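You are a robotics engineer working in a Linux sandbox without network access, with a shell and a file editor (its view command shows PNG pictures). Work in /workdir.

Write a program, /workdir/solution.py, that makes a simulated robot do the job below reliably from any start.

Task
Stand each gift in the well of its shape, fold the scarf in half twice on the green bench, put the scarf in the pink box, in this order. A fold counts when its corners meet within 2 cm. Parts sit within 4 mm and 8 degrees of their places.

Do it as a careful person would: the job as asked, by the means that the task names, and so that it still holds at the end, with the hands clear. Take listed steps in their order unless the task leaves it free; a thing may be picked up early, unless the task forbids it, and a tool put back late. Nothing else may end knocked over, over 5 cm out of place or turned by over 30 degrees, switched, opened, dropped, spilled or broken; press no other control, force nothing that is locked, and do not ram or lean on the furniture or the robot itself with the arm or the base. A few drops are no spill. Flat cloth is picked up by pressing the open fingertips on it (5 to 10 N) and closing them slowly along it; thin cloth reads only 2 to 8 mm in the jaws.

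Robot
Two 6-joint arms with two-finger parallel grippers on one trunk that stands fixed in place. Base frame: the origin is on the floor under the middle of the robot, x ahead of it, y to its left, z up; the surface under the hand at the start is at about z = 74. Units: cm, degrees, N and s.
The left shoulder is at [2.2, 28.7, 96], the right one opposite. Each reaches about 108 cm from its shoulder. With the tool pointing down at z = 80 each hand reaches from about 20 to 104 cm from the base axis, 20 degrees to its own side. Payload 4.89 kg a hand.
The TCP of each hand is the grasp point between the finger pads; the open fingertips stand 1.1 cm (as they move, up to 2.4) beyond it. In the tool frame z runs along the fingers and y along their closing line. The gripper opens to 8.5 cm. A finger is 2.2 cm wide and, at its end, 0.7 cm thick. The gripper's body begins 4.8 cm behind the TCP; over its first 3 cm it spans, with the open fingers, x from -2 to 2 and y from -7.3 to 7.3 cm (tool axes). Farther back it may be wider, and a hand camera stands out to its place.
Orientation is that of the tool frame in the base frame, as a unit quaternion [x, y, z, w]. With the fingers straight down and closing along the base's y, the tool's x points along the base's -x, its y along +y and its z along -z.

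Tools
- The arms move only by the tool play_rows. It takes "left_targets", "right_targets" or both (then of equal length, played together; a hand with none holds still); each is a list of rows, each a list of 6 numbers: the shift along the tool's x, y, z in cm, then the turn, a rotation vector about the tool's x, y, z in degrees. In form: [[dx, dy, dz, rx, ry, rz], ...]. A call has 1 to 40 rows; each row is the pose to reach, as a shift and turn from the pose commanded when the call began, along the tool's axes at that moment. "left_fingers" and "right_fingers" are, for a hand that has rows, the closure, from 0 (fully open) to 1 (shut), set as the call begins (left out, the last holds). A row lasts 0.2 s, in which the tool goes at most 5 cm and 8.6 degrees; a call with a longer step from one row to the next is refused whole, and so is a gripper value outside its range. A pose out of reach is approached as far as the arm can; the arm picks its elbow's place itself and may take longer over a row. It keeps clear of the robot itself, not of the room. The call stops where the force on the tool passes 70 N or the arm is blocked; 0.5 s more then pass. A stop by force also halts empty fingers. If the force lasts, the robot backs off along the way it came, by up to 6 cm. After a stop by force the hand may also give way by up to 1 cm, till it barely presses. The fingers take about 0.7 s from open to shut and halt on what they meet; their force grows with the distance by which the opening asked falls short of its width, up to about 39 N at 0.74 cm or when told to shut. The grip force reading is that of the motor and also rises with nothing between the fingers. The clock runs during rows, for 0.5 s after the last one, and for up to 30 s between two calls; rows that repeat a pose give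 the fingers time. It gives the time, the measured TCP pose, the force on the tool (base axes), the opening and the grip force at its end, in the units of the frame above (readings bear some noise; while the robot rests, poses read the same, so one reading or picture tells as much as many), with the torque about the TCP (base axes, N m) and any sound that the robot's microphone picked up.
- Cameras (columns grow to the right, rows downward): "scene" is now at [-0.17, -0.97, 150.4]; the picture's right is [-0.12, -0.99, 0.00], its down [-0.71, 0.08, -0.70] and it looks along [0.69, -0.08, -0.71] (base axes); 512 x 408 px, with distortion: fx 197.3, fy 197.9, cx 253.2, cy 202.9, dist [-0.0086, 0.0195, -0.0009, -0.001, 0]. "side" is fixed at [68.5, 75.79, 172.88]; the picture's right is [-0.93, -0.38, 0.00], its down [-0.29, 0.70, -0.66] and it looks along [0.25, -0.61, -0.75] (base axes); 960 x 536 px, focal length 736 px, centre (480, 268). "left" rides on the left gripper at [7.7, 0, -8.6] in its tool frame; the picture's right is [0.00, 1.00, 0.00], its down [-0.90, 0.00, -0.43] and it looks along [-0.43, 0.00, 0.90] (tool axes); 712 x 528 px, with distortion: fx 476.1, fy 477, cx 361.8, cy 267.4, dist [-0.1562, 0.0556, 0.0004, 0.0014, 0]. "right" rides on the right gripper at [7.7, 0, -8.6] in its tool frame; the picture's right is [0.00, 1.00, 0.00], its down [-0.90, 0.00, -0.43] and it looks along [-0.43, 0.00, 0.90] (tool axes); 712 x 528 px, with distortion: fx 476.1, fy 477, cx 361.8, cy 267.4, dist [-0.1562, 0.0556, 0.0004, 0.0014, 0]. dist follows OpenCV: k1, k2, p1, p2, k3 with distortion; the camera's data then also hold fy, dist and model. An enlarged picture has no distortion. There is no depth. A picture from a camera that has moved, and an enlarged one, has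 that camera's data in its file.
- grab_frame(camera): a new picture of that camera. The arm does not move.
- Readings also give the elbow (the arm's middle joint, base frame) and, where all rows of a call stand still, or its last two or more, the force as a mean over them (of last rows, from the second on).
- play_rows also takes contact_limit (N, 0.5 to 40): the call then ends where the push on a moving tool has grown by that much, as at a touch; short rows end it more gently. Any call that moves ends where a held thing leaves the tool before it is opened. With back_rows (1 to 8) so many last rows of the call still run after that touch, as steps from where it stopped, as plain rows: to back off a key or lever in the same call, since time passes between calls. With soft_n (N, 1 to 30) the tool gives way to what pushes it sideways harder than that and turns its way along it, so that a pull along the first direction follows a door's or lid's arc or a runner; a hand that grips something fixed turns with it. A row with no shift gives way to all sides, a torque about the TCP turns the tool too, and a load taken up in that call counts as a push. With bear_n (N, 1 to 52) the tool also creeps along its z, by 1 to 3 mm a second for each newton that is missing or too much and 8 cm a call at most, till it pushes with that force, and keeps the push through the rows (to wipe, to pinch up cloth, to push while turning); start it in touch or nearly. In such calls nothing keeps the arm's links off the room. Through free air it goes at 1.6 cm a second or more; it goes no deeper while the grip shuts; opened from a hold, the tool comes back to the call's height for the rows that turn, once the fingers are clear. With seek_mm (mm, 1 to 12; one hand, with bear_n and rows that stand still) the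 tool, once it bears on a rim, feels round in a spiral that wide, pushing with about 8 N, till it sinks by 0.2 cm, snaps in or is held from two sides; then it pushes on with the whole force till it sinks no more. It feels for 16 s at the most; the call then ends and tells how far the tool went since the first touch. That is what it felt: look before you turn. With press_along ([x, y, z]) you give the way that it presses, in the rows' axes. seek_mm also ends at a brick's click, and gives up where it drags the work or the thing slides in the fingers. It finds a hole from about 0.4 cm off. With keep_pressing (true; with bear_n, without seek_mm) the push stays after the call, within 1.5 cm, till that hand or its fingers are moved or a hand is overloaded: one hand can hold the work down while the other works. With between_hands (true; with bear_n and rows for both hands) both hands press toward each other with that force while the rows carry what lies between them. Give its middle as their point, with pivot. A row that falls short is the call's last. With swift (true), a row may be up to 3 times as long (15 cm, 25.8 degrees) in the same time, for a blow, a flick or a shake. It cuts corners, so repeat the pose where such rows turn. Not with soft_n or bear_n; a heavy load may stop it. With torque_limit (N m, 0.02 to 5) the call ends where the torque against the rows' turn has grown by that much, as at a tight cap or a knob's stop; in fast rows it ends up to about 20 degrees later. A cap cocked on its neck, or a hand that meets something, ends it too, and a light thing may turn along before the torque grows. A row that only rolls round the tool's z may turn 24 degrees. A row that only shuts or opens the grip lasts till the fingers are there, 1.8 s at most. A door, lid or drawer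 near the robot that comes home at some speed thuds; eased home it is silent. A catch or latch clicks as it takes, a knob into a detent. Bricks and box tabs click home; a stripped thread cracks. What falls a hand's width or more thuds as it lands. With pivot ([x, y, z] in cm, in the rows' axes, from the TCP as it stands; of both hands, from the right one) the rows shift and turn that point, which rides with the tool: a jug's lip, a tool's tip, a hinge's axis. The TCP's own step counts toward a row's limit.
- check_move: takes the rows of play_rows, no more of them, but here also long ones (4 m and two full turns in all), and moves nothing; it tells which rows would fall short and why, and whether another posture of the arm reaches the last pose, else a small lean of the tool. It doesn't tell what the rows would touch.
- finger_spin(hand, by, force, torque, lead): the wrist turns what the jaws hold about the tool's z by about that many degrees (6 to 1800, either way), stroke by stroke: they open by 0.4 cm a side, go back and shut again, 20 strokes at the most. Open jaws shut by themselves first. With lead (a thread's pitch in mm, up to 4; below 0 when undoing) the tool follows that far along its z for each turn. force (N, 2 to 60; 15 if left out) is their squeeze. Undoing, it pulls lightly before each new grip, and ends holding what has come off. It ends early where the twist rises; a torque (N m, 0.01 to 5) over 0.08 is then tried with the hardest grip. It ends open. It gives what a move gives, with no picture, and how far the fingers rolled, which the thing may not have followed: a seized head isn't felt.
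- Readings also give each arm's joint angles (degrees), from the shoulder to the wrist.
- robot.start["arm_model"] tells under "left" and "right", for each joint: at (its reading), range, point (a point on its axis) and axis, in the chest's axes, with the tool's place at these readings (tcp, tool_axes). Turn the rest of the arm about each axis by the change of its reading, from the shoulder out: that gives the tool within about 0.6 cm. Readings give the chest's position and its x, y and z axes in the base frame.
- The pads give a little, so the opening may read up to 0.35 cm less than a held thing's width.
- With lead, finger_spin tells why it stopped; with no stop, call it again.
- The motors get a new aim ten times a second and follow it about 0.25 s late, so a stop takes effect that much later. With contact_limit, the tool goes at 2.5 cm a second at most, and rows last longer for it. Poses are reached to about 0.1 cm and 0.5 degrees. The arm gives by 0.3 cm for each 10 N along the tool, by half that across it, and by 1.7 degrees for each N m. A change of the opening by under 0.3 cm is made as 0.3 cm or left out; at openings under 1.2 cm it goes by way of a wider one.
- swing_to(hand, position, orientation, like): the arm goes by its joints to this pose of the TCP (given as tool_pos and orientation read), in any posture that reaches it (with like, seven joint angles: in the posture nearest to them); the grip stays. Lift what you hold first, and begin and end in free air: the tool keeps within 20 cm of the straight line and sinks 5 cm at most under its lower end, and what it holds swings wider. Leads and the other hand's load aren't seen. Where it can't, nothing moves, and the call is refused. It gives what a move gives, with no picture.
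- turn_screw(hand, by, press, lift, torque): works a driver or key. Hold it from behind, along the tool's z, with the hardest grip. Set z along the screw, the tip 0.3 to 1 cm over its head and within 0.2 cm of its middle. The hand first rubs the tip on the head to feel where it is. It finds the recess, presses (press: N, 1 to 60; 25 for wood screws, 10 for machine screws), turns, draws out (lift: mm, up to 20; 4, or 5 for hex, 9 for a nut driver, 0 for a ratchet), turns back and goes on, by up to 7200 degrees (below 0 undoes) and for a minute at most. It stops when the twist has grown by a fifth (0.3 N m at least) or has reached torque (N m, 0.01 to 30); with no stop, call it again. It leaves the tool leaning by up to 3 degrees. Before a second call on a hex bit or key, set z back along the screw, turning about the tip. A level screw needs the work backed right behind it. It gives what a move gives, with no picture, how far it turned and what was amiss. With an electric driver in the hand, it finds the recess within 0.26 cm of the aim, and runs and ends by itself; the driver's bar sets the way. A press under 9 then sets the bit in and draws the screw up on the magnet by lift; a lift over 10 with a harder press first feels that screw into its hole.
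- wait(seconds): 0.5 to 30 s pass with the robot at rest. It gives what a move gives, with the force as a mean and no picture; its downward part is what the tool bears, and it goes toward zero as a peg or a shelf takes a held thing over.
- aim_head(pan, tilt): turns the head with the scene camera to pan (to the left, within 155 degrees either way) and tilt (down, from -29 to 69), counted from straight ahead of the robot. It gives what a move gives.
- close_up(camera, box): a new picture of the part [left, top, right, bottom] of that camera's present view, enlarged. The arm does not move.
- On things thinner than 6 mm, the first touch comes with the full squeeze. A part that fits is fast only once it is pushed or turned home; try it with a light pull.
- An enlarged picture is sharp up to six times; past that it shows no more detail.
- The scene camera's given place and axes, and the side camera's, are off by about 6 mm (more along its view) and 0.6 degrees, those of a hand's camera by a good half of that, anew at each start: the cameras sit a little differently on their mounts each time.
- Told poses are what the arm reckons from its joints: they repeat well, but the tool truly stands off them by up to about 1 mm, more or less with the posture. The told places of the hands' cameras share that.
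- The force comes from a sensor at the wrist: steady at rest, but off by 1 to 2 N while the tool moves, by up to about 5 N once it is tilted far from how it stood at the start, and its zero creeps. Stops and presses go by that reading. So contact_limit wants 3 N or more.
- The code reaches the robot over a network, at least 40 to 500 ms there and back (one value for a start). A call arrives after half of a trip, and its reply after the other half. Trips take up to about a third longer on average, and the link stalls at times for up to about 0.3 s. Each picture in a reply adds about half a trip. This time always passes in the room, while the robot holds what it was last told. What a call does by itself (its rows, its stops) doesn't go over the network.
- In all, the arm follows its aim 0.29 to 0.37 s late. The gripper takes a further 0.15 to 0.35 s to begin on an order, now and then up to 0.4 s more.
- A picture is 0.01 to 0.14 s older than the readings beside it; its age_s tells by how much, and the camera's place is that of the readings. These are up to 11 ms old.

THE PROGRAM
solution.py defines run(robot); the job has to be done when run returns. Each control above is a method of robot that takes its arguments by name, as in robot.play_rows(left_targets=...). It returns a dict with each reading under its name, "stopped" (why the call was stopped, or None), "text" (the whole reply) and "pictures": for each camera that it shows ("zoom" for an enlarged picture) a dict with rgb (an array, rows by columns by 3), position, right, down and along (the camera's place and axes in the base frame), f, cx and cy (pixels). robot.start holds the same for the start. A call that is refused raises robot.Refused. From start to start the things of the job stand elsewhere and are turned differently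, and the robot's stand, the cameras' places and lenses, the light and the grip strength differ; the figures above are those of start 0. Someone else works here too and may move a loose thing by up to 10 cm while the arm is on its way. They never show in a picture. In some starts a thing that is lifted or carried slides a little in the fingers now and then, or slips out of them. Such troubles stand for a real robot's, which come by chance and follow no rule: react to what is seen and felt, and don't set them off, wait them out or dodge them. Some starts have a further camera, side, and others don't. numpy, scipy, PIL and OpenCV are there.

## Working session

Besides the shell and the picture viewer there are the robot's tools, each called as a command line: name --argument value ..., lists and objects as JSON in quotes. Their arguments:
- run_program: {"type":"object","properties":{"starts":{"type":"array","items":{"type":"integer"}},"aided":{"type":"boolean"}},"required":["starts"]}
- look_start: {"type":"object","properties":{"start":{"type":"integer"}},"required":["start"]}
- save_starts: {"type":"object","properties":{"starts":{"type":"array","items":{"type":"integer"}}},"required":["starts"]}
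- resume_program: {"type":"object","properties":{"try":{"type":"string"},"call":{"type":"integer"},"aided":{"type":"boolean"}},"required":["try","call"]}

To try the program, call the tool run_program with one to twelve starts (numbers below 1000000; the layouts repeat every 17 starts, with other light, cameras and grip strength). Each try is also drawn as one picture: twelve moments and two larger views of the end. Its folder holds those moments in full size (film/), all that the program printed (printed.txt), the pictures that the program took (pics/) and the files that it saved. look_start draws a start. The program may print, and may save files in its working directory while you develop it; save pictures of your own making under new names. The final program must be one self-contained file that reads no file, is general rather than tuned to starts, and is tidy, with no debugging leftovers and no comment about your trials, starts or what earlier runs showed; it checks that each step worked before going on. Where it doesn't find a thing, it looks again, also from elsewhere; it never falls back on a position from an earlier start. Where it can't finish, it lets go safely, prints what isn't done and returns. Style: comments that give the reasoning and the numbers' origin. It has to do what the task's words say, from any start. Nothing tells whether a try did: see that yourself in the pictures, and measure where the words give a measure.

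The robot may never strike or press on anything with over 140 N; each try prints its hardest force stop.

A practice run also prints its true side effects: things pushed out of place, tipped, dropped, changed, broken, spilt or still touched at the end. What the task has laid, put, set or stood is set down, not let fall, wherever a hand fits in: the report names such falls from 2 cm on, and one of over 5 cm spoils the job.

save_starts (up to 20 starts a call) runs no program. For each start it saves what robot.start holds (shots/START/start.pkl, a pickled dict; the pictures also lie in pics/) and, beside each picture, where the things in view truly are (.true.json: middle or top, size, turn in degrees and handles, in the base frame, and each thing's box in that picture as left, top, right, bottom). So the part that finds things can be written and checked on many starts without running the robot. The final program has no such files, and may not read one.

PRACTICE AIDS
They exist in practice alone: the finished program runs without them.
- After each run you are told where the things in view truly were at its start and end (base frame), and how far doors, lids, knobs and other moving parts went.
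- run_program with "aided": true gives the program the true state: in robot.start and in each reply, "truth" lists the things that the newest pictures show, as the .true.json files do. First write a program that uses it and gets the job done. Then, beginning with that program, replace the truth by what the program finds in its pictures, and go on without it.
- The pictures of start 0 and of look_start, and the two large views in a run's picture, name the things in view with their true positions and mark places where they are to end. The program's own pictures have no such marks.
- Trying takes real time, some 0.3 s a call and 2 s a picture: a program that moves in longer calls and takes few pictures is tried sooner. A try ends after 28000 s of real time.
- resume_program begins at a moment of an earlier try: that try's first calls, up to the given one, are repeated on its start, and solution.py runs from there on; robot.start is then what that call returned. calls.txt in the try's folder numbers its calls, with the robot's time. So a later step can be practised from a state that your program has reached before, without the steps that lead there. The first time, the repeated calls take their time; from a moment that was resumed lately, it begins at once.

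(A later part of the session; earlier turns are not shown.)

```bash
cd /workdir; cat src/a_core.py src/b_box.py
```

```text
import contextlib
import copy
import itertools

import cv2
import numpy as np
from scipy.optimize import least_squares
from scipy.spatial import cKDTree
from scipy.spatial.distance import cdist
from scipy.spatial.transform import Rotation
from scipy.stats import theilslopes

# Lengths are in cm, angles in degrees and forces in N, in the robot's base frame.

UP = np.array([0.0, 0.0, 1.0])
SIDE = {"left": 1, "right": -1}
FULL_OPENING = 8.5
CAMERA = np.array([7.7, 0.0, -8.6])     # in the tool's frame


class Trouble(Exception):
    """A step did not work out."""


def turn(axis, angle):
    return Rotation.from_euler(axis, angle, degrees=True)


def heading(angle):
    return turn("z", angle).apply([1.0, 0.0, 0.0])


def wrap(angle, period=360.0):
    return (angle + period / 2) % period - period / 2


class Pose:
    """A place and an orientation; a * b is b, given in a's axes, in the frame that holds a."""

    def __init__(self, p=(0, 0, 0), r=None):
        self.p = np.array(p, float)
        self.r = Rotation.identity() if r is None else r

    def __mul__(self, other):
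        return Pose(self.apply(other.p), self.r * other.r)

    def __add__(self, shift):
        return Pose(self.p + shift, self.r)

    def apply(self, points):
        return self.p + self.r.apply(points)

    def inv(self):
        return Pose(-self.r.inv().apply(self.p), self.r.inv())

    def at_height(self, z):
        return Pose([self.p[0], self.p[1], z], self.r)

    @property
    def yaw(self):
        x = self.r.apply([1, 0, 0])
        return np.degrees(np.arctan2(x[1], x[0]))

    @property
    def tilt(self):
        return np.degrees(np.arccos(np.clip(self.r.apply(UP)[2], -1, 1)))


# ---------------------------------------------------------------- the hands

def fingers_down(yaw=0.0, lean=0.0):
    """At yaw 0 the jaws close along y and the camera is on the robot's side; lean tips the fingers away from it."""
    return turn("z", yaw) * turn("y", -lean) * Rotation.from_quat([0, 1, 0, 0])


def tip_length(opening):
    """How far the fingertips stand beyond the TCP; measured by touching the bench at these openings."""
    return np.interp(opening, [0, 1.7, 3.0, 4.3, 6.4, 8.5], [2.44, 2.42, 2.37, 2.22, 1.8, 1.1])


def tips_at(point, rotation, opening=0.0):
    """The TCP pose that puts the middle between the fingertips at this point."""
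    return Pose(np.asarray(point, float) - rotation.apply(UP) * tip_length(opening), rotation)


def camera_at(point, yaw=0.0, slant=0.0):
    """The TCP pose that puts the hand's camera at this point, looking `slant` ahead of straight down."""
    rotation = fingers_down(yaw, slant - 25.5)      # on its mount the camera slants by 25.5 degrees
    return Pose(np.asarray(point, float) - rotation.apply(CAMERA), rotation)


class Arms:
    """Moves the hands along straight lines between poses and keeps the newest readings."""

    def __init__(self, robot):
        self.robot = robot
        self.now = robot.start
        self.asked = {hand: FULL_OPENING for hand in SIDE}

    def pose(self, hand):
        return Pose(self.now[hand + "_tool_pos"], Rotation.from_quat(self.now[hand + "_orientation"]))

    def opening(self, hand):
        return self.now[hand + "_grip_width"]

    def grips_gift(self, hand):
        return self.opening(hand) > max(self.asked[hand], 1.0) + 0.4

    def steps(self, hand, poses):
        back = self.pose(hand).inv()
        steps = [back * pose for pose in poses]
        return [[float(v) for v in (*s.p, *s.r.as_rotvec(degrees=True))] for s in steps]

    def move(self, paths, step=4.5, swing=8.0, opening=None, **options):
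        """Takes each hand through its list of poses, at `step` cm and `swing` degrees a row at most.

        A pose given twice is a short halt, which keeps the lagging arm from cutting that corner.
        Returns why the move was stopped, or None.
        """
        def length(leg):        # in rows
            return max(np.linalg.norm(leg.p) / step, np.degrees(leg.r.magnitude()) / swing)

        last, rows = {hand: self.pose(hand) for hand in paths}, []
        for goals in zip(*paths.values()):
            legs = {hand: last[hand].inv() * goal for hand, goal in zip(paths, goals)}
            count = max(1, int(np.ceil(max(map(length, legs.values())))))
            rows += [{hand: last[hand] * Pose(leg.p * share, Rotation.from_rotvec(leg.r.as_rotvec() * share))
                      for hand, leg in legs.items()} for share in np.arange(1, count + 1) / count]
            last = rows[-1]
        if opening is not None:
            self.asked.update(dict.fromkeys(paths, opening))
            options.update({hand + "_fingers": float(np.clip(1 - opening / FULL_OPENING, 0, 1)) for hand in paths})
        while rows:
            batch, rows = rows[:40], rows[40:]          # a call's limit
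            targets = {hand + "_targets": self.steps(hand, [row[hand] for row in batch]) for hand in paths}
            self.now = self.robot.play_rows(**targets, **options)
            if "left the tool" in (self.now["stopped"] or "") and all(self.opening(hand) > 7 for hand in paths):
                # Wide open jaws have lost nothing: they came off the cloth they pressed. On from the nearest row.
                gaps = [sum(length(self.pose(hand).inv() * pose) for hand, pose in row.items()) for row in batch]
                rows = batch[np.argmin(gaps):] + rows
            elif self.now["stopped"]:
                return self.now["stopped"]
        return None

    def go(self, paths, **options):
        """A move through free air: nothing may stop it, and it has to arrive."""
        stopped = self.move(paths, **options)
        if stopped:
            raise Trouble("a move was stopped: " + stopped)
        for hand, path in paths.items():
            if np.linalg.norm(self.pose(hand).p - path[-1].p) > 2.0:
                raise Trouble(f"the {hand} hand did not get to {np.round(path[-1].p)}")

    def settle(self, hand, goal):
        """Poses are reached to 1 mm but told to 0.1 mm, so what is left over can be taken out."""
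        for _ in range(3):
            left_over = self.pose(hand).inv() * goal
            if np.linalg.norm(left_over.p) < 0.035 and np.degrees(left_over.r.magnitude()) < 0.5:
                return
            self.go({hand: [goal, goal]})

    def set_jaws(self, hands, opening):
        self.move({hand: [self.pose(hand)] for hand in hands}, opening=opening)

    def touch(self, hand, depth):
        """Goes down slowly by `depth` at most, till the tool meets something."""
        if not self.move({hand: [self.pose(hand) + -depth * UP]}, step=0.3, contact_limit=3.5):
            raise Trouble(f"the {hand} hand met no surface")

    def reaches(self, hand, poses):
        answer = self.robot.check_move(**{hand + "_targets": self.steps(hand, poses)})
        return "every row is in reach" in answer["text"]


# ---------------------------------------------------------------- pictures

class View:
    """A picture with its camera. `mount` is how the camera sits off its told place: shift and turn in its own axes."""

    def __init__(self, picture, mount=np.zeros(6)):
        self.picture = picture
        told = np.array([picture["right"], picture["down"], picture["along"]], float)
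        self.origin = np.array(picture["position"], float) + mount[:3] @ told
        self.axes = Rotation.from_rotvec(mount[3:], degrees=True).as_matrix() @ told
        self.focal = np.array([picture["f"], picture.get("fy") or picture["f"]])
        self.centre = np.array([picture["cx"], picture["cy"]])
        self.lens = np.zeros(5) if picture.get("dist") is None else np.array(picture["dist"], float)
        self.size = np.array(picture["rgb"].shape[1::-1])
        self.told = Pose(picture["position"], Rotation.from_matrix(told.T))
        self._tones = None

    @property
    def tones(self):
        """Log colours: in them shade, exposure and a colour cast are mere offsets."""
        if self._tones is None:
            self._tones = np.log(cv2.GaussianBlur(self.picture["rgb"].astype(np.float32), (0, 0), 0.8) + 8)
        return self._tones

    def project(self, points):
        local = (np.asarray(points) - self.origin) @ self.axes.T
        x, y = np.moveaxis(np.clip(local[..., :2] / np.maximum(local[..., 2:], 0.1), -3, 3), -1, 0)
        k1, k2, p1, p2, k3 = self.lens
        rr = x * x + y * y
        scale = 1 + rr * (k1 + rr * (k2 + rr * k3))
        bent = [x * scale + 2 * p1 * x * y + p2 * (rr + 2 * x * x), y * scale + p1 * (rr + 2 * y * y) + 2 * p2 * x * y]
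        return self.centre + self.focal * np.stack(bent, -1)

    def shows(self, pixels, margin=3):
        return ((pixels > margin) & (pixels < self.size - 1 - margin)).all(-1)


def sample(image, pixels):
    """The image's values at these (column, row) places, in an array of their shape."""
    flat = pixels.reshape(-1, 2).astype(np.float32)
    count, width = len(flat), 1024                              # remap wants a 2-D list of places
    grid = np.resize(flat, (-(-count // width), width, 2))
    values = cv2.remap(image, grid, None, cv2.INTER_LINEAR, borderMode=cv2.BORDER_REPLICATE)
    return values.reshape((-1,) + image.shape[2:])[:count].reshape(pixels.shape[:-1] + image.shape[2:])


def plan_grid(centre, half, pitch):
    """Points of a level plane round `centre`: x grows with the row, y with the column."""
    xs, ys = (np.arange(-round(h / pitch), round(h / pitch) + 1) * pitch for h in half)
    return np.stack(np.meshgrid(xs, ys, [0.0], indexing="ij"), -1)[:, :, 0] + centre


def unit(vectors):
    return vectors / np.maximum(np.linalg.norm(vectors, axis=-1, keepdims=True), 1e-9)


def edge_normals(view, points, along):
    """Pixels of points on edges that run `along`, and the unit normals to these edges in the picture."""
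    pixels = view.project(points)
    tangent = unit(view.project(points + 0.01 * along) - pixels)
    return pixels, tangent[..., ::-1] * [1, -1]


def strongest_step(view, pixels, normals, reach, strength):
    """Looks `reach` pixels either way along each normal for the strongest step in tone.

    Returns where it is, to a fraction of a pixel, and how strong; `strength` rates the changes in tone.
    """
    offsets = np.arange(-reach - 1.5, reach + 1.6, 0.5)
    tones = sample(view.tones, pixels[:, None] + normals[:, None] * offsets[:, None])
    steps = strength(tones[:, 4:] - tones[:, :-4])
    best, each = steps[:, 1:-1].argmax(1) + 1, np.arange(len(pixels))
    before, peak, after = steps[each, best - 1], steps[each, best], steps[each, best + 1]
    offset = offsets[best + 2] + 0.25 * np.clip((before - after) / np.minimum(before - 2 * peak + after, -1e-6), -1, 1)
    return pixels + normals * offset[:, None], peak * view.shows(pixels, reach + 2)


# ---------------------------------------------------------------- shapes

def rectangle(x, y, bevel=0.0):
    """Outlines run anticlockwise, seen from above."""
    half = np.array([[x / 2, y / 2 - bevel], [x / 2 - bevel, y / 2], [bevel - x / 2, y / 2], [-x / 2, y / 2 - bevel]])
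    corners = np.vstack([half, -half])
    return corners if bevel else corners[::2]


def oval(x, y, sides=16):
    angles = np.arange(sides) * 2 * np.pi / sides
    return np.c_[-np.sin(angles) * x / 2, np.cos(angles) * y / 2]


def along_outline(outline, z, pitch):
    """Points about `pitch` apart on a level outline, and its direction at each."""
    points, directions = [], []
    for a, b in zip(outline, np.roll(outline, -1, 0)):
        count = max(1, int(np.linalg.norm(b - a) / pitch))
        points += [[*(a + (b - a) * share), z] for share in (np.arange(count) + 0.5) / count]
        directions += [[*unit(b - a), 0.0]] * count
    return np.array(points), np.array(directions)


# ---------------------------------------------------------------- the pink box
# Its frame stands on the bench under its middle, with y along its length, away from the wells.
# All sizes were measured in pictures from several sides.

BOX_SIZE = (24.5, 36.7)
BOX_RIM, BOX_FLOOR, INSERT_TOP, WELL_FLOOR = 3.0, 0.4, 2.2, 1.2     # heights over the bench
INSERT_EDGE = -6.0                                                  # the insert fills the box up to this y
INSERT = np.array([0.0, -12.0, INSERT_TOP])                         # its middle
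COMPARTMENT = np.array([0.0, 6.0, BOX_FLOOR])                       # middle of the rest, 24 cm square
WELLS = {   # middle and rim; each rim stands 1.2 mm off its gift
    "locket box": ((-8.7, -9.36), oval(3.04, 4.44)),
    "scarf ring": ((-2.9, -9.36), oval(2.44, 2.44)),
    "pill box": ((2.9, -9.36), oval(3.44, 3.44)),
    "ring box": ((8.7, -9.36), rectangle(3.84, 3.84)),
    "brooch box": ((-5.8, -14.76), oval(4.27, 4.27, 6)),
    "lipstick case": ((0.0, -14.76), rectangle(2.34, 2.34)),
    "scent bottle": ((5.8, -14.76), rectangle(2.04, 4.04)),
}
BENCH_GREEN, BOX_PINK, INSERT_CREAM, WELL_SHADE = (80, 110, 85), (210, 170, 170), (190, 178, 155), (125, 116, 100)


def brightness_and_tint(tones):
    """Tints count double: unlike brightness, they do not change in the shade of an arm."""
    mean = tones.mean(-1, keepdims=True)
    return (0.5 * mean + 2.0 * (tones - mean)).astype(np.float32)


def box_drawing(pitch):
    """The box from above, with a strip of bench round it."""
    grid = plan_grid(np.zeros(3), np.array(BOX_SIZE) / 2 + 2.5, pitch)
    drawing = np.full(grid.shape, BENCH_GREEN, np.uint8)

    def paint(outline, colour):
        corners = (outline - grid[0, 0, :2])[:, ::-1] / pitch
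        cv2.fillPoly(drawing, [np.int32(corners * 16)], colour, cv2.LINE_AA, 4)

    paint(rectangle(*BOX_SIZE), BOX_PINK)
    paint(rectangle(23.8, 12.0) + INSERT[:2], INSERT_CREAM)
    for middle, rim in WELLS.values():
        paint(rim + middle, WELL_SHADE)
    return brightness_and_tint(np.log(drawing + 8.0))


def match_box(view, middle, half, pitch, yaws):
    """Slides and turns the drawing over the picture. Returns the best pose and its correlation."""
    drawing = box_drawing(pitch)
    tones = brightness_and_tint(view.tones)
    level = plan_grid(np.zeros(3), np.add(half, np.array(drawing.shape[:2]) * pitch / 2), pitch)
    best = (-1.0, None)
    for yaw in yaws:
        grid = turn("z", yaw).apply(level.reshape(-1, 3)).reshape(level.shape) + middle
        scores = cv2.matchTemplate(sample(tones, view.project(grid + INSERT_TOP * UP)), drawing, cv2.TM_CCOEFF_NORMED)
        _, score, _, (column, row) = cv2.minMaxLoc(scores)
        if score > best[0]:
            best = (score, Pose(grid[row + len(drawing) // 2, column + drawing.shape[1] // 2], turn("z", yaw)))
    return best[1], best[0]


def fit_wells(pictures, box, mount, names, calibrate=False):
    """Lays the rims of these wells on the pictures' edges.

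    With `calibrate` the camera's mount is fitted as well, which takes views from several sides.
    Returns the box, the mount and the share of the rims that was found in its place.
    """
    rims = [along_outline(WELLS[name][1] + WELLS[name][0], INSERT_TOP, 0.3) for name in names]
    points, along = (np.vstack(part) for part in zip(*rims))

    def unpack(x):
        return Pose(box.p + [x[0], x[1], 0], turn("z", x[2]) * box.r), x[3:] if calibrate else mount

    def misses(x):
        pose, guess = unpack(x)
        off = [((View(picture, guess).project(pose.apply(points)) - found) * normals).sum(1)[clear]
               for picture, (found, normals, clear) in zip(pictures, edges)]
        return np.concatenate(off + [x * 0.5])      # a weak pull to the told values fixes what no view shows

    x = np.r_[0.0, 0.0, 0.0, mount if calibrate else []]
    for reach in (0.7, 0.45, 0.25, 0.12, 0.08):
        pose, guess = unpack(x)
        edges = []
        for view in (View(picture, guess) for picture in pictures):
            pixels, normals = edge_normals(view, pose.apply(points), pose.r.apply(along))
            scale = view.focal[0] / np.linalg.norm(pose.apply(points).mean(0) - view.origin)
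            # Seen from above these normals point into the well, which is darker than the insert's top.
            found, step = strongest_step(view, pixels, normals, max(2, round(reach * scale)), lambda d: -d.mean(-1))
            edges.append((found, normals, step > 0.025))
        fit = least_squares(misses, x, loss="cauchy", f_scale=max(0.5, 4 * reach))
        x = fit.x
    return (*unpack(x), (np.abs(fit.fun[:-len(x)]) < 1.2).sum() / (len(points) * len(pictures)))
```

```bash
cd /workdir; cat src/c_gifts.py src/c2_stray.py src/d_station.py
```

```text
# ---------------------------------------------------------------- the gifts

class Gift:
    """A prism with bevelled ends. Its frame is in the middle of its foot, turned as it stands in its well."""

    def __init__(self, name, colour, outline, size, body, bevel, period, grips, mark, grip_height=1.2, circle=None):
        self.name, self.tint, self.period = name, np.array(colour), period
        self.grips, self.mark, self.grip_height = grips, mark, grip_height
        self.height = circle[1] if circle else body
        levels = [(0.1, 0.0), (0.0, 0.15), (0.0, body - bevel), (bevel, body)]
        self.rings = np.array([[[x, y, z] for x, y in outline(*np.subtract(size, 2 * inset))] for inset, z in levels])
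        self.circle = np.c_[oval(circle[0], circle[0]), [circle[1]] * 16] if circle else np.zeros((0, 3))
        self.hull = np.vstack([along_outline(outline(*size), z, 0.4)[0] for z in (0.0, body / 2, body)] + [self.circle])
        self.middle = np.array([0.0, 0.0, body / 2])

    def in_well(self):
        """The part of it that shows over the insert."""
        part = copy.copy(self)
        part.rings = np.maximum(self.rings, [-np.inf, -np.inf, INSERT_TOP - WELL_FLOOR])
        return part

    def edges(self, pose, view):
        """Points on the edges that this view shows, and the edges' directions."""
        corners = pose.apply(self.rings.reshape(-1, 3))
        contour = corners[cv2.convexHull(view.project(corners).astype(np.float32), returnPoints=False)[:, 0]]
        shoulder, up = pose.apply(self.rings[2]), pose.r.apply(UP)
        lines = [np.stack([loop, np.roll(loop, -1, 0)], 1) for loop in (contour, shoulder, pose.apply(self.circle))]
        facing = (np.cross(lines[1][:, 1] - shoulder, up) * (view.origin - shoulder)).sum(1) > 0
        lines = np.vstack([lines[0], lines[1][facing], lines[2][:len(lines[2]) * int(up @ (view.origin - pose.p) > 0)]])
        steps = lines[:, 1] - lines[:, 0]
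        ends = np.cumsum(np.linalg.norm(np.cross(steps, unit(view.origin - pose.p)), axis=1))
        place = np.interp((np.arange(70) + 0.5) / 70 * ends[-1], np.r_[0, ends], np.arange(len(ends) + 1))
        line = place.astype(int)
        return lines[line, 0] + steps[line] * (place - line)[:, None], unit(steps[line])


WHITE = np.array([0.17, 0.14])     # tints are taken against the bench's
FINGER_ROW = 340                    # from this row down, the fingers stand in a hand's picture
ANY_WAY = range(0, 180, 15)
# period: the turn after which it looks the same; grips: (width, directions in which the jaws may close);
# mark: height and width of the seam, band or cap that tells its top from its foot.
GIFTS = [
    Gift("ring box", (1.1, 0.2), lambda x, y: rectangle(x, y, 0.3), (3.6, 3.6), 3.0, 0.25, 90, [(3.6, (0, 90))], (2.0, 0.25)),
    Gift("pill box", (0.25, -0.1), oval, (3.2, 3.2), 2.4, 0.15, 0, [(3.2, ANY_WAY)], (1.6, 0.25)),
    Gift("scarf ring", (0.15, 0.1), oval, (2.2, 2.2), 2.4, 0.05, 0, [(2.2, ANY_WAY)], None, circle=(1.36, 2.4)),
    Gift("locket box", (-0.15, 0.9), oval, (2.8, 4.2), 2.6, 0.35, 180, [(2.8, (0,)), (4.2, (90,))], (1.75, 0.25)),
    Gift("brooch box", (-0.65, -0.3), lambda x, y: oval(x, y, 6), (4.0, 4.0), 2.7, 0.3, 60, [(3.46, (0, 60, 120))], (1.8, 0.25)),
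    Gift("scent bottle", (0.8, 0.3), lambda x, y: rectangle(x, y, 0.3), (1.8, 3.8), 3.25, 0.25, 180,
         [(1.8, (0,)), (3.8, (90,))], (3.8, 0.9), circle=(1.1, 4.3)),
    Gift("lipstick case", (0.1, 0.05), lambda x, y: rectangle(x, y, 0.15), (2.1, 2.1), 6.4, 0.1, 90, [(2.1, (0, 90))],
         (2.6, 0.75), grip_height=3.3),
]


def edge_support(view, points, along, shifts, slack):
    """For each shift of these edges: how much of them lies on steps in tone that run their way, from 0 to 1."""
    normals = edge_normals(view, points, along)[1]
    normals *= max(1.3, slack * view.focal[0] / np.linalg.norm(points[0] - view.origin))
    pixels = view.project(points + shifts[:, None])
    across, lengthwise = (np.linalg.norm(sample(view.tones, pixels + way) - sample(view.tones, pixels - way), axis=-1)
                          for way in (normals, normals[:, ::-1] * [1, -1]))
    support = np.maximum(across - lengthwise, 0) / (across + lengthwise + 0.1)      # 0.1 is well over the grain
    return (support * view.shows(pixels)).mean(1)


def fit_gift(view, gift, pose, ways, axis, swing):
    """Searches from coarse to fine for the pose in which the gift's edges lie best on the picture's.

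    It is shifted by up to each of `ways` and turned by up to `swing` about `axis`. Returns the pose and its support.
    """
    ways, turn_step = np.array(ways, float), 10.0
    count = max(2, round(np.linalg.norm(ways, axis=1).max() / 0.15))
    for _ in range(3):
        shifts = np.array(list(itertools.product(np.linspace(-1, 1, 2 * count + 1), repeat=len(ways)))) @ ways
        middle, best = pose.apply(gift.middle), (-1.0, None)
        for angle in np.arange(-round(swing / turn_step), round(swing / turn_step) + 1) * turn_step:
            turned = Pose(middle, Rotation.from_rotvec(angle * np.array(axis), degrees=True) * pose.r) * Pose(-gift.middle)
            support = edge_support(view, *gift.edges(turned, view), shifts, 0.6 * np.linalg.norm(ways, axis=1).max() / count)
            if support.max() > best[0]:
                best = (support.max(), turned + shifts[support.argmax()])
        pose, ways, count = best[1], ways / count, 3
        swing, turn_step = min(swing, turn_step * 0.67), turn_step / 3
    return pose, best[0]


def tint(tones):
    return tones[..., [0, 2]] - tones[..., [1]]


def tint_error(view, gift, pose, bench_tint):
    """How far the gift's tint is from its own, which glare may wash out by two thirds toward that of white."""
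    outline = view.project(pose.apply(gift.hull))
    inside = outline.mean(0) + np.multiply.outer([0.5, 0.8], outline - outline.mean(0))
    seen = np.median(tint(sample(view.tones, inside)).reshape(-1, 2), 0) - bench_tint
    return min(np.linalg.norm(seen - WHITE - share * (gift.tint - WHITE)) for share in np.linspace(0.33, 1, 9))


def odd_spots(view, grid):
    """The places of a plan grid, 0.25 cm fine, where something of a gift's size stands out from its surroundings."""
    pixels = view.project(grid)
    looks = sample(brightness_and_tint(view.tones), pixels)
    looks = np.clip((looks - np.median(looks, (0, 1))) * 50 + 128, 0, 255).astype(np.uint8)
    odd = np.linalg.norm(looks.astype(np.float32) - cv2.medianBlur(looks, 45), axis=-1) / 50
    odd = cv2.GaussianBlur(np.minimum(odd, 0.5), (0, 0), 3.5)
    peaks = (odd == cv2.dilate(odd, np.ones((15, 15)))) & (odd > 0.15)
    return grid[peaks & view.shows(pixels, 15) & (pixels[..., 1] < FINGER_ROW)]


def hand_clearance(pose, opening, points):
    """The least distance from the gripper and its camera to these points."""
    local = pose.inv().apply(points)
    behind = tip_length(opening) - local[:, 2]
    half_x = np.interp(behind, [0, 3.5, 5, 7.2, 9, 14], [1.1, 1.2, 1.5, 2.0, 3.8, 5.0])
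    half_y = opening / 2 + np.interp(behind, [0, 1.3, 3.7, 5.5, 9], [0.8, 1.0, 2.2, 3.2, 3.4])
    gaps = np.c_[np.abs(local[:, 0]) - half_x, np.abs(local[:, 1]) - half_y, -behind]
    camera = np.linalg.norm(local - CAMERA, axis=1) - 2.3
    return np.minimum(np.linalg.norm(np.maximum(gaps, 0), axis=1), camera).min()


# ---------------------------------------------------------------- a gift that has fallen and may lie any way

def colours_of(view, gift, pose):
    """Some 300 colours from inside the gift's outline."""
    outline = view.project(pose.apply(gift.hull))
    inside = np.zeros(view.tones.shape[:2], np.uint8)
    cv2.fillConvexPoly(inside, cv2.convexHull(np.int32(0.85 * outline + 0.15 * outline.mean(0))), 1)
    colours = brightness_and_tint(view.tones)[inside > 0]
    return colours[::max(1, len(colours) // 300)]


def likeness(view, colours):
    """For each pixel, from 0 to 1: how much nearer its colour is to these than to what is common in the picture."""
    looks = brightness_and_tint(view.tones)[::3, ::3]
    flat = looks.reshape(-1, 3)
    own, common = cKDTree(colours).query(flat, [15])[0], cKDTree(flat[::17]).query(flat, [50])[0]
    return cv2.resize((common / (common + own + 1e-6)).reshape(looks.shape[:2]).astype(np.float32), tuple(view.size))


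def best_blob(views, colours, grid):
    """The point of a grid in space that looks most like the middle of a thing with these colours, and how much."""
    score = 0
    for view in views:
        pixels = view.project(grid)
        likely = sample(cv2.GaussianBlur(likeness(view, colours), (0, 0), 15), pixels)      # 15 pixels are 0.8 cm
        score = score + likely * (view.shows(pixels) & (pixels[..., 1] < FINGER_ROW + 60)) / len(views)
    return grid[score.argmax()], score.max()


def cube(half, count):
    return np.array(list(itertools.product(np.linspace(-half, half, count), repeat=3)))


def mark_contrast(views, gift, pose):
    """How much the gift's seam, band or cap stands out from what is over and under it."""
    z, half = gift.mark
    points, along = along_outline(gift.circle[:, :2] if z > gift.rings[3, 0, 2] else gift.rings[1, :, :2], z, 0.2)
    normals, points, up = pose.r.apply(np.cross(along, UP)), pose.apply(points), pose.r.apply(UP)
    total = 0.0
    for view in views:
        facing = points[(normals * unit(view.origin - points)).sum(1) > 0.3]
        if len(facing):
            heights = np.add.outer(np.linspace(-0.25, 0.25, 11), [-half, 0, half])         # the pose is that uncertain
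            under, on, over = np.moveaxis(sample(view.tones, view.project(facing + heights[..., None, None] * up)), 1, 0)
            total += np.sqrt(np.maximum(((on - under) * (on - over)).sum(-1), 0)).sum(1).max()
    return total


def fit_stray(views, gift, middle):
    """Fits all six freedoms of the gift to the edges in several pictures. Returns the pose and its support."""
    def rated(point, rotation, shifts, slack):
        pose = Pose(point, rotation) * Pose(-gift.middle)
        support = np.mean([edge_support(view, *gift.edges(pose, view), shifts, slack) for view in views], 0)
        return support.max(), point + shifts[support.argmax()], rotation

    def refined(fit, angle):
        for turns in np.eye(3):
            rotations = (Rotation.from_rotvec(share * angle * turns, degrees=True) * fit[2] for share in (0, -1, 1))
            fit = max((rated(fit[1], r, cube(angle / 45, 3), angle / 50) for r in rotations), key=lambda fit: fit[0])
        return fit

    # Either way up it has nearly the same outline, so its axis is tried over half a sphere, in steps of 20 degrees.
    fits = [rated(middle, Rotation.from_euler("ZYZ", [way, tilt, roll], degrees=True), cube(0.9, 5), 0.3)
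            for tilt in (0, 20, 40, 60, 80) for way in np.linspace(0, 360, 1 + tilt // 5, endpoint=False)
            for roll in range(0, max(gift.period, 1), 22)]
    for keep, angle in ((16, 14), (10, 10), (6, 7), (4, 5), (3, 3), (2, 2)):
        fits = [refined(fit, angle) for fit in sorted(fits, key=lambda fit: -fit[0])[:keep]]
    support, point, rotation = max(fits, key=lambda fit: fit[0])
    poses = [Pose(point, rotation * turn("x", flip)) * Pose(-gift.middle) for flip in (0, 180)]
    if not gift.mark:
        return min(poses, key=lambda pose: pose.tilt), support
    note("  marks", [round(float(mark_contrast(views, gift, pose)), 1) for pose in poses])
    return max(poses, key=lambda pose: mark_contrast(views, gift, pose)), support


# ---------------------------------------------------------------- the bench

class Station:
    """The robot at its bench. All measuring is done with the right hand's camera, calibrated on the box."""

    def __init__(self, robot):
        self.robot, self.arms = robot, Arms(robot)
        self.camera_in_hand = self.arms.pose("right").inv() * View(robot.start["pictures"]["right"]).told
        self.mount = np.zeros(6)
        self.level = 74.0           # the bench's height as told, until it has been touched
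        self.box = None

    def look(self):
        return View(self.robot.grab_frame(camera="right")["pictures"]["right"], self.mount)

    def hand_in(self, view):
        """The right hand's pose at the moment of this picture."""
        return view.told * self.camera_in_hand.inv()

    def travel(self, hand, goal, opening=None):
        """Takes an empty hand there, over the tops of all things: the tallest stands 7.6 cm high, in its well."""
        here = self.arms.pose(hand)
        safe = self.level + 8.6 + tip_length(0)
        if here.p[2] < safe - 0.3:
            self.arms.go({hand: [here.at_height(safe)] * 2}, step=3)
        self.arms.go({hand: [goal.at_height(max(goal.p[2], safe))] + [goal] * 3}, opening=opening)

    def look_at(self, point, height, slant):
        """A picture with this point in its middle; where the arm is too short, from nearer its shoulder."""
        inward = np.sign(-42 - point[1])        # the right arm stands at y = -42
        for more, aside in ((0, 0), (8, 0), (8, 8), (16, 8), (16, 16), (24, 16), (32, 20)):
            slopes = np.tan(np.radians([min(slant + more, 55), aside]))
            pose = camera_at(point + height * np.array([-slopes[0], inward * slopes[1], 1]), 0, min(slant + more, 55))
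            if self.arms.reaches("right", [pose]):
                self.travel("right", pose, FULL_OPENING)
                return self.look()
        raise Trouble(f"there is no view of {np.round(point)}")

    def look_round(self, point):
        """Pictures of this point from near, from the left, the front and the right."""
        views = []
        for yaw in (-65, 0, 65):
            for less in (0, 15, 30):        # the nearer to the front, the less the arm has to stretch
                way = yaw - np.sign(yaw) * less
                pose = camera_at(point + 24 * UP - (11 + less / 5) * heading(way), way, 32 + less / 3)
                if self.arms.reaches("right", [pose]):
                    self.travel("right", pose, FULL_OPENING)
                    views.append(self.look())
                    break
        if len(views) < 2:
            raise Trouble(f"there are no near views of {np.round(point)}")
        return views

    def park(self, hand):
        self.travel(hand, Pose([48, 48 * SIDE[hand], self.level + 28], fingers_down()), FULL_OPENING)

    def clear_hands(self):
        """Lays down on the bench what the hands still hold, and parks them."""
        holding = [hand for hand in SIDE if self.arms.grips_gift(hand) or self.arms.opening(hand) < 1.0]
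        if holding:
            inner = self.box.p[0] - 19          # the bench begins 26 cm before the box's middle
            over = {hand: self.arms.pose(hand) + [max(0, inner - self.arms.pose(hand).p[0]), 0, 2] for hand in holding}
            self.arms.move({hand: [pose] for hand, pose in over.items()}, step=1.5)
            self.arms.move({hand: [pose.at_height(self.level + 3.5)] for hand, pose in over.items()}, step=0.5, contact_limit=4)
            self.arms.set_jaws(holding, FULL_OPENING)
        for hand in SIDE:
            self.park(hand)

    def sight_box(self, near):
        """Finds the box to a few millimetres with the hand's camera. Returns it and how well it matches."""
        for _ in range(2):          # once more if it is well off the picture's middle
            view = self.look_at(near.p + [5, 0, 0], 46, 24)         # from here the fingers hide none of it
            box, match = match_box(view, near.p, (14, 14), 0.4, near.yaw + np.arange(-24, 25, 2))
            note("  sight", box.p, round(box.yaw), round(match, 2))
            if np.linalg.norm(box.p - near.p) < 5:
                break
            near = box
        return box, match

    def find_box(self):
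        """Spots the box with the head's camera and confirms it with the hand's; else looks round, the hands parked."""
        picture, sightings = self.robot.start["pictures"]["scene"], []
        self.park("left")
        for pan in (-10, -35, 15, None):
            box, match = match_box(View(picture), [85, 0, self.level], (45, 60), 1.0, range(0, 360, 8))
            note("  spot", box.p, round(box.yaw), round(match, 2))
            if match > 0.5:
                with contextlib.suppress(Trouble):
                    sightings.append(self.sight_box(box))
            # In full view it matches by 0.8 or more; mistaken by a quarter or half turn, by 0.7 at most.
            box, match = max(sightings, key=lambda sighting: sighting[1], default=(None, 0))
            if match > (0.55 if pan is None else 0.75):
                return box
            if pan is not None:
                self.park("right")
                self.robot.aim_head(pan=pan, tilt=45)
                picture = self.robot.grab_frame(camera="scene")["pictures"]["scene"]
        raise Trouble("the pink box was not found")

    def survey(self):
        """Feels for the bench's height, then fits the box and the camera's mount to views of the wells from four places."""
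        box = self.find_box()
        pictures = [self.look_at(box.apply([-3, -6, 0]), 36, 8).picture]
        self.travel("right", tips_at(box.apply(COMPARTMENT + [-5, 0, 1.5]), fingers_down(), FULL_OPENING))
        self.arms.touch("right", 3.5)
        self.level = self.arms.pose("right").p[2] - tip_length(FULL_OPENING) - BOX_FLOOR
        box = box.at_height(self.level)
        for yaw, place in ((90, [-1, -15.5, 15]), (0, [-5, -12, 15]), (-90, [-4, -8.5, 15])):
            self.travel("right", Pose(box.apply(place), fingers_down(yaw)))
            pictures.append(self.look().picture)
        self.box, self.mount, found = fit_wells(pictures, box, self.mount, list(WELLS), calibrate=True)
        note("cal", self.box.p, self.box.yaw, self.mount, found, self.level)
        if found < 0.5:
            raise Trouble("the wells were not made out")

    def follow_box(self):
        """Fits the box anew if it is no longer where it was."""
        box, match = self.sight_box(self.box)
        if match > 0.6 and (np.linalg.norm(box.p - self.box.p) > 1.0 or abs(wrap(box.yaw - self.box.yaw)) > 3):
            pictures = [view.picture for view in self.look_round(box.apply(INSERT))]
            self.box = fit_wells(pictures, box, self.mount, list(WELLS))[0]

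    def ground(self, points):
        """The height of the bench, the box's floor or the insert's top under these points."""
        local = self.box.inv().apply(points)
        inside = (np.abs(local[..., :2]) < np.array(BOX_SIZE) / 2).all(-1)
        return self.level + inside * np.where(local[..., 1] < INSERT_EDGE, INSERT_TOP, BOX_FLOOR)

    def bench_tint(self, view):
        """The bench's tint in this picture: the commonest one among the greenish."""
        tints = tint(view.tones[:FINGER_ROW:4, ::4]).reshape(-1, 2)
        green = tints[tints.sum(1) <= np.percentile(tints.sum(1), 30)]
        return np.median(green, 0)
```

```bash
cd /workdir; cat src/e_place.py
```

```text
# ---------------------------------------------------------------- step 1: the gifts go into their wells

HAND = "right"
LEVEL_WAYS = np.array([[1.0, 0, 0], [0, 1.0, 0]])
SURE = 0.42         # edge support; from near, a gift gets 0.5 or more and any other gift's shape under 0.4
LOOKOUTS = [(x, y, 0) for x, y in ((-13, 8), (-8, -30), (-17, -12), (6, -34), (-10, 34), (-10, -55), (18, -20), (14, 30))]
LEANS = (-60, 30)   # beyond these the wrist or the camera would meet the bench


class GiftPlacer:
    def __init__(self, station):
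        self.station, self.arms = station, station.arms
        self.loose = {}             # gift: where it stands on the bench
        self.fallen = {}            # gift: how it lies
        self.colours = {}           # gift: how it looks in this light
        self.seated = []

    def well(self, gift):
        return self.station.box * Pose([*WELLS[gift.name][0], WELL_FLOOR])

    def stands(self):
        return {**self.loose, **self.fallen, **{gift: self.well(gift) for gift in self.seated}}

    def obstacles(self, but):
        """Points on the box's rim and on the other gifts."""
        box = self.station.box
        points = [box.apply(along_outline(rectangle(*np.subtract(BOX_SIZE, wall)), BOX_RIM, 0.5)[0]) for wall in (0, 0.5)]
        return np.vstack(points + [pose.apply(gift.hull) for gift, pose in self.stands().items() if gift is not but])

    # ---- finding

    def sightings(self, view, around):
        """Tries each gift that is still out at each odd spot of the bench in this picture: (score, gift, pose, view)."""
        bench_tint, box = self.station.bench_tint(view), self.station.box

        def by_box(point):
            return (np.abs(box.inv().apply(point)[:2]) < np.array(BOX_SIZE) / 2 + 0.9).all()

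        for spot in itertools.filterfalse(by_box, odd_spots(view, plan_grid(around + 2 * UP, (22, 32), 0.25))):
            for gift in GIFTS:
                if gift not in self.seated and gift not in self.fallen:
                    pose, support = fit_gift(view, gift, Pose(spot).at_height(box.p[2]), 1.5 * LEVEL_WAYS, UP, gift.period / 2)
                    score = support - 0.5 * max(0, tint_error(view, gift, pose, bench_tint) - 0.1)
                    if score > SURE and not by_box(pose.p):
                        yield score, gift, pose, view

    def search(self):
        """Looks over the bench, from one place after another, till every gift is accounted for."""
        known, found = dict(self.loose), []
        for place in self.station.box.apply(LOOKOUTS):
            if len(self.stands()) == len(GIFTS):
                return
            with contextlib.suppress(Trouble):          # a place out of reach is left out
                found += self.sightings(self.station.look_at(place + [4, 0, 0], 36, 20), place)
            self.loose = dict(known)
            for _, gift, pose, view in sorted(found, key=lambda sighting: -sighting[0]):
                if gift not in self.loose and all(np.linalg.norm(pose.p - other.p) > 2.5 for other in self.stands().values()):
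                    self.loose[gift], self.colours[gift] = pose, colours_of(view, gift, pose)
                    if len(known) + len(self.seated): note("  found", gift.name, pose.p, round(_, 2), err(gift, pose))

    def locate(self, gift, near):
        """Finds a gift that has fallen or been moved, however it lies: first near this point, then round about."""
        others = np.array([pose.p for pose in self.stands().values()]).reshape(-1, 3)
        for shift in ((0, 0), (-14, 0), (0, -18), (0, 18), (12, 0)):
            point = np.array([*(near[:2] + shift), self.station.level + 2.5])
            with contextlib.suppress(Trouble):
                for _ in range(2):      # once more if it is at the edge of the pictures
                    views, looked_at = self.station.look_round(point), point
                    grid = np.vstack([plan_grid(np.array([*point[:2], self.station.level + z]), (13, 15), 0.4).reshape(-1, 3)
                                      for z in np.arange(1.0, 4.5, 0.4)])
                    grid = grid[cdist(grid[:, :2], others[:, :2]).min(1, initial=np.inf) > 2.0]
                    point, score = best_blob(views, self.colours[gift], grid)
                    if np.linalg.norm(point - looked_at) < 6:
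                        break
                pose, support = fit_stray(views, gift, point)
                note("  stray", gift.name, round(float(score), 2), round(support, 2), pose.p, round(pose.tilt), err(gift, pose))
                if min(score, support) > 0.38 and score + support > 0.86:       # the gift itself gets 0.93 or more in all
                    return pose
        raise Trouble(f"the {gift.name} is lost")

    # ---- planning

    def grip_poses(self, gift, stand, width, ways, lean, spare, obstacles):
        """The hand's poses round a gift that stands there, roomiest first: (room, pose)."""
        tips = stand.p + (gift.grip_height + 1.1 * np.sin(np.radians(lean))) * UP       # a finger is 2.2 cm wide
        poses = [tips_at(tips, fingers_down(wrap(stand.yaw + way - 90, 180), lean), width) for way in ways]
        rated = [(min(hand_clearance(pose, width + spare, obstacles), 0.8), pose) for pose in poses]
        return sorted(rated, key=lambda entry: abs(wrap(entry[1].yaw - 180)) / 1000 - entry[0])

    def grips(self, gift):
        """The ways to take a gift to its well, best first: (merit, width, pose at the bench, pose at the well)."""
        obstacles, options = self.obstacles(gift), []
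        for rank, (width, ways) in enumerate(gift.grips):
            for lean in (0, 16):        # leaning, the hand reaches 4 cm farther
                room, pick = self.grip_poses(gift, self.loose[gift], width, ways, lean, 1.4, obstacles)[0]
                for room_there, put in self.grip_poses(gift, self.well(gift), width, ways, lean, 0.8, obstacles)[:3]:
                    options.append((min(room, room_there + 0.3, 0.6) - 0.35 * rank - 0.005 * lean, width, pick, put))
        return sorted(options, key=lambda option: -option[0])

    def best_grip(self, gift):
        for _, width, pick, put in self.grips(gift):
            if self.arms.reaches(HAND, [put + [2, 0, 6]]) and self.arms.reaches(HAND, [pick + [1, 0, 6]]):
                return width, pick, put
        raise Trouble(f"the {gift.name} or its well is out of reach")

    def route(self, gift, start, goal):
        """The foot's way from start to goal: as low as things allow, so that a gift that slips has not far to fall."""
        box, level = self.station.box, self.station.level
        lid = box.apply(plan_grid(BOX_RIM * UP, np.array(BOX_SIZE) / 2 - 1, 2.0).reshape(-1, 3))
        obstacles = np.vstack([self.obstacles(gift), lid])
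        shares = np.linspace(0, 1, max(3, int(np.linalg.norm(goal - start) / 1.2)))[:, None]
        routes = []
        for bulge in (0, 3, -3, 6, -6, 10, -10):
            way = start + shares * (goal - start) + bulge * np.sin(np.pi * shares) * unit(np.cross(goal - start, UP))
            # The gift and the fingers round it take up 3.8 cm to each side; 1.3 cm leaves room for a slide in the jaws.
            over = obstacles[:, 2] + 1.3 - np.maximum(cdist(way[:, :2], obstacles[:, :2]) - 3.8, 0)
            way[:, 2] = np.maximum(over.max(1), level + 1.5)
            if way[:, 0].min() > min(start[0], goal[0]) - 0.5:          # never out toward the bench's edge
                routes.append((way[:, 2].mean() + way[:, 2].max() + 0.05 * abs(bulge), way))
        return min(routes, key=lambda route: route[0])[1]

    # ---- handling

    def approach(self, gift):
        """Hovers over the gift and makes sure of its place. Returns the grip."""
        for _ in range(3):
            width, pick, put = self.best_grip(gift)
            self.station.travel(HAND, pick.at_height(self.station.level + 10), width + 1.4)
            view, was = self.station.look(), self.loose.pop(gift)
            pose, support = fit_gift(view, gift, was, 1.5 * LEVEL_WAYS, UP, gift.period / 2)
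            note("  hover", gift.name, round(support, 2), pose.p - was.p, err(gift, pose))
            if support < SURE:
                raise Trouble(f"the {gift.name} is not where it was seen")
            self.loose[gift], self.colours[gift] = pose, colours_of(view, gift, pose)
            if np.linalg.norm(pose.p - was.p) < 0.8:
                break
        return self.best_grip(gift)

    def pick_up(self, gift, width, pick):
        """Grips the gift. Returns its pose in the hand, as the camera sees it."""
        self.arms.go({HAND: [pick.at_height(self.arms.pose(HAND).p[2])] * 2}, opening=width + 1.4)
        stand = self.loose.pop(gift)
        if self.arms.move({HAND: [pick]}, step=1, contact_limit=6):
            raise Trouble(f"the fingers met something on their way round the {gift.name}")
        self.arms.settle(HAND, pick)
        self.arms.set_jaws([HAND], width - 1.2)         # 0.74 cm short of its width gives the full grip
        view = self.station.look()
        hand = self.station.hand_in(view)
        # The jaws centre and square it better than the camera could tell; only its place along them is left to see.
        held = pick.inv() * stand
        pose, support = fit_gift(view, gift, (hand * held).at_height(stand.p[2]), [0.8 * heading(hand.yaw)], UP, 0)
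        held = hand.inv() * pose
        note("  grip", self.arms.opening(HAND), round(support, 2), held.p, err(gift, pose))
        if not -0.4 < self.arms.opening(HAND) - width < 0.25:
            raise Trouble(f"the jaws do not read the width of the {gift.name}")
        return held

    def carry(self, gift, held, put):
        """Takes the gift to over the place where it stands when the hand is at `put`."""
        here = self.arms.pose(HAND)
        way = self.route(gift, (here * held).p, (put * held).p)
        twist = (put.r * here.r.inv()).as_rotvec()
        poses = []
        for point, share in zip(way, np.linspace(0, 1, len(way))):
            rotation = Rotation.from_rotvec(twist * share) * here.r
            poses.append(Pose(point - rotation.apply(held.p), rotation))
        self.arms.go({HAND: poses[:1] * 3 + poses + poses[-1:] * 2}, step=2)

    def slid(self, gift, held):
        """The gift's pose in the hand now; one that slides does so downward, as its weight pulls it."""
        view = self.station.look()
        hand = self.station.hand_in(view)
        pose, support = fit_gift(view, gift, hand * held + -0.6 * UP, [0.9 * UP], UP, 0)
        drop = (hand * held).p[2] - pose.p[2]
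        note("  slid", round(drop, 2), round(support, 2), err(gift, pose))
        return hand.inv() * pose if drop > 0.2 else held

    def lower_into(self, put):
        """Lowers the gift; if it lands on the rim, 1 cm high, tries again a little to each side. Tells if it went in."""
        ahead, aside = heading(put.yaw), heading(put.yaw + 90)
        for x, y in ((0, 0), (0.13, 0), (-0.13, 0), (0, 0.12), (0, -0.12), (0.28, 0), (-0.28, 0), (0.45, 0), (-0.45, 0)):
            aim = put + (x * ahead + y * aside)
            above = aim + 1.5 * UP
            self.arms.go({HAND: [self.arms.pose(HAND).at_height(above.p[2]), above, above]}, step=1)
            self.arms.settle(HAND, above)
            stopped = self.arms.move({HAND: [aim + -0.8 * UP]}, step=0.2, contact_limit=4)
            note("  in", x, y, bool(stopped), self.arms.pose(HAND).p - put.p, self.arms.now["right_wrist_force"])
            if "left the tool" in (stopped or ""):
                raise Trouble("a gift slipped out over its well")
            if self.arms.pose(HAND).p[2] < put.p[2] + 0.4:
                return True
        return False

    def let_go(self):
        """Opens the jaws a little and draws them straight up."""
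        self.arms.set_jaws([HAND], min(self.arms.opening(HAND) + 0.8, FULL_OPENING))
        here = self.arms.pose(HAND)
        top = here.at_height(max(here.p[2], self.station.level + 10.5))
        self.arms.move({HAND: [here + 1.5 * UP, top, top, top]}, step=2)

    def set_down(self):
        """Lowers whatever the jaws still hold till it rests on something, and lets go."""
        if self.arms.grips_gift(HAND):
            self.arms.move({HAND: [self.arms.pose(HAND).at_height(self.station.level + 1)]}, step=0.4, contact_limit=4)
        self.let_go()

    def shows_in_well(self, view, gift):
        """A quick check from above. On the rim it would stand 1 cm higher, which the slanting camera sees as a shift of half that."""
        well = self.well(gift)
        pose, support = fit_gift(view, gift.in_well(), well, LEVEL_WAYS, UP, 20 if gift.period else 0)
        note("  sits", gift.name, round(support, 2), pose.p - well.p, round(pose.yaw - well.yaw, 1), err(gift, pose))
        return support > SURE and np.linalg.norm(pose.p - well.p) < 0.32

    def sits_in_well(self, views, gift):
        """The check from several sides: a perched gift fits 0.3 cm higher or more, the rim of an empty well 0.5 cm lower."""
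        shifts = cube(0.6, 9)
        support = np.mean([edge_support(view, *gift.in_well().edges(self.well(gift), view), shifts, 0.1) for view in views], 0)
        note("  final", gift.name, round(support.max(), 2), shifts[support.argmax()])
        return support.max() > SURE and np.linalg.norm(shifts[support.argmax()] + 0.08 * UP) < 0.33

    def place(self, gift):
        width, pick, put = self.approach(gift)
        note(gift.name, "t", self.arms.now["clock"], width, round(wrap(pick.yaw - 180)), round(wrap(put.yaw - 180)))
        held = self.pick_up(gift, width, pick)
        well, yaw = self.well(gift), (put * held).yaw
        well = Pose(well.p, turn("z", yaw - (wrap(yaw - well.yaw, gift.period) if gift.period else 0)))
        self.carry(gift, held, well * held.inv())
        held = self.slid(gift, held)
        if not self.lower_into(well * held.inv()):
            self.carry(gift, held, self.arms.pose(HAND) + (self.free_spots(gift)[0] - (self.arms.pose(HAND) * held).p))
            raise Trouble(f"the {gift.name} did not go into its well")
        self.let_go()
        if not self.shows_in_well(self.station.look(), gift):
            raise Trouble(f"the {gift.name} does not sit in its well")
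        self.seated.append(gift)

    # ---- when a gift has fallen

    def free_spots(self, gift):
        """Places on the bench 8 cm from the box, before it and at the wells' end; the roomiest first."""
        box = self.station.box
        spots = along_outline(rectangle(*np.add(BOX_SIZE, 16)), 0, 3)[0]
        spots = box.apply(spots[(spots[:, 0] < 0) & (spots[:, 1] < 8)])
        room = cdist(spots[:, :2], self.obstacles(gift)[:, :2]).min(1)
        return spots[np.argsort(np.linalg.norm(spots - box.apply([-20, -26, 0]), axis=1) / 30 - np.minimum(room, 8))]

    def regrips(self, gift, pose):
        """The ways to take a gift that lies so and to turn it toward upright, by leaning the hand one way, then the other.

        Each is (merit, width, the hand's pose, its lean for setting the gift down).
        """
        axis, middle, obstacles = pose.r.apply(UP), pose.apply(gift.middle), self.obstacles(gift)
        for yaw, lean in itertools.product(range(-90, 91, 15), range(LEANS[0], LEANS[1] + 1, 15)):
            closing, rotation = heading(yaw + 90), fingers_down(yaw, lean)
            width, askew = np.ptp(pose.apply(gift.hull) @ closing), abs(axis @ closing)
            tips = rotation.apply([[x, y * (width / 2 + 1.1), 0] for x in (-1.1, 1.1) for y in (-1, 1)])
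            depths = [middle + depth * rotation.apply(UP) for depth in (0.9, 0.6, 0.3, 0.0, -0.3)]
            depths = [point for point in depths if ((point + tips)[:, 2] > self.station.ground(point + tips) + 0.2).all()]
            if 0.35 < askew < 0.94 or not depths:       # the jaws square it only from within 20 degrees
                continue
            pick = tips_at(depths[0], rotation, width)
            merit = (4 * min(hand_clearance(pick, width + 1.4, obstacles), 0.4) - abs(lean) / 300
                     - min(abs(width - size) for size, _ in gift.grips) * (askew < 0.5) - 0.05 * width)
            if askew > 0.5:             # held by its ends it can only be taken to where there is more room
                yield merit - 1.3, width, pick, lean
                continue
            tilt = np.degrees(np.arctan2(-axis @ heading(yaw), axis[2]))
            for rest, loss in ((0, 0), (90, 1), (-90, 1)):
                needed = lean + wrap(rest - tilt)
                if abs(needed - np.clip(needed, *LEANS)) < 8:       # it rights itself from so much
                    yield merit - loss - askew - abs(needed) / 300, width, pick, np.clip(needed, *LEANS)

    def plan_turn(self, gift, pose):
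        """The best regrip that the arm can reach, with the hand's pose for setting the gift down on a free spot."""
        obstacles, spots, high = self.obstacles(gift), self.free_spots(gift), self.station.level + 12.5
        for _, width, pick, lean in sorted(self.regrips(gift, pose), key=lambda regrip: -regrip[0])[:40]:
            if not self.arms.reaches(HAND, [pick.at_height(high), pick]):
                continue
            held, puts = pick.inv() * pose, []
            for (rank, spot), yaw in itertools.product(enumerate(spots[:8]), range(-90, 91, 45)):
                turned = Pose(r=fingers_down(yaw, lean)) * held
                under = [*turned.apply(gift.middle)[:2], turned.apply(gift.hull)[:, 2].min()]
                put = Pose(spot - under, fingers_down(yaw, lean))
                if hand_clearance(put, width + 0.8, obstacles) > 0.8:
                    # One that is left lying had best point its top at the robot: so it cannot roll to the bench's edge.
                    puts.append((turned.r.apply(UP)[0] + abs(yaw) / 500 + rank / 20, put))
            for _, put in sorted(puts, key=lambda entry: entry[0])[:10]:
                if self.arms.reaches(HAND, [pick.at_height(high), put.at_height(high), put]):
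                    note("  turn", round(width, 1), round(wrap(pick.yaw - 180)), round(180 - pick.tilt), "->", put.p, round(wrap(put.yaw - 180)), round(lean))
                    return width, pick, put, high
        raise Trouble(f"the fallen {gift.name} cannot be reached")

    def turn_up(self, gift, pose):
        """Takes the gift to a free spot of the bench, turning it on the way. Returns that spot."""
        width, pick, put, high = self.plan_turn(gift, pose)
        self.station.travel(HAND, pick.at_height(high), min(width + 1.4, FULL_OPENING))
        self.arms.go({HAND: [pick + 4 * UP] * 2}, step=2)
        self.arms.move({HAND: [pick] * 2}, step=0.5, contact_limit=5)
        if self.arms.pose(HAND).p[2] > pick.p[2] + 0.8:
            raise Trouble(f"the fingers met something on their way round the {gift.name}")
        self.arms.set_jaws([HAND], 0.6)
        note("  regrip", self.arms.opening(HAND), self.arms.pose(HAND).p - pick.p)
        if not self.arms.grips_gift(HAND):
            raise Trouble(f"the jaws missed the {gift.name}")
        self.arms.go({HAND: [pick.at_height(high)] * 3 + [put.at_height(high)] * 2 + [put + 1.5 * UP] * 2}, step=2.5)
        self.arms.move({HAND: [put + -1.0 * UP]}, step=0.3, contact_limit=4)
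        self.let_go()
        return put.p

    def recover(self, gift, near):
        """Finds the gift again and stands it on the bench; one that is upside down takes two turns."""
        for _ in range(6):
            self.fallen.pop(gift, None)
            pose = self.locate(gift, near)
            foot, level = pose.apply(gift.middle) - gift.middle, self.station.level
            on_bench = self.station.ground(pose.apply(gift.hull)).max() == level
            if np.linalg.norm(foot - self.well(gift).p) < 0.7 and self.sits_in_well(self.station.look_round(foot + UP), gift):
                self.seated.append(gift)
                return
            if pose.tilt < 12 and on_bench and foot[2] < level + 1:
                self.loose[gift] = Pose(foot, turn("z", pose.yaw)).at_height(level)
                return
            self.fallen[gift], near = pose, foot
            if on_bench and self.loose:         # there is more room for turning it once the others are gone
                return
            try:
                near = self.turn_up(gift, pose)
            except Trouble as trouble:
                note("TROUBLE", trouble)
                near = self.arms.pose(HAND).p if self.arms.asked[HAND] < 1 else near
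                self.set_down()
        raise Trouble(f"the {gift.name} could not be stood up again")

    # ---- the whole step

    def place_all(self):
        for _ in range(len(GIFTS) + 8):
            self.search()
            if self.loose:
                # The list's order puts the tall ones last; one that is hemmed in waits till its neighbours are gone.
                gift = max(filter(self.loose.get, GIFTS), key=lambda gift: min(self.grips(gift)[0][0], 0.4))
                try:
                    self.place(gift)
                    continue
                except Trouble as trouble:
                    note("TROUBLE", trouble)
                    near = self.loose.pop(gift, self.arms.pose(HAND)).p
                    self.set_down()
                    self.station.follow_box()
            elif self.fallen:
                gift, pose = self.fallen.popitem()
                near = pose.p
            else:
                return
            try:
                self.recover(gift, near)
            except Trouble as trouble:          # a later round may yet find it, or have room for it
                note("TROUBLE", trouble)

    def run(self):
        self.place_all()
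        views = self.station.look_round(self.station.box.apply(INSERT))
        for gift in [gift for gift in self.seated if not self.sits_in_well(views, gift)]:
            self.seated.remove(gift)
            self.fallen[gift] = self.well(gift)
        self.place_all()
        note("END", self.arms.now["clock"])
        if len(self.seated) < len(GIFTS):
            raise Trouble("not in its well: " + ", ".join(gift.name for gift in GIFTS if gift not in self.seated))
```

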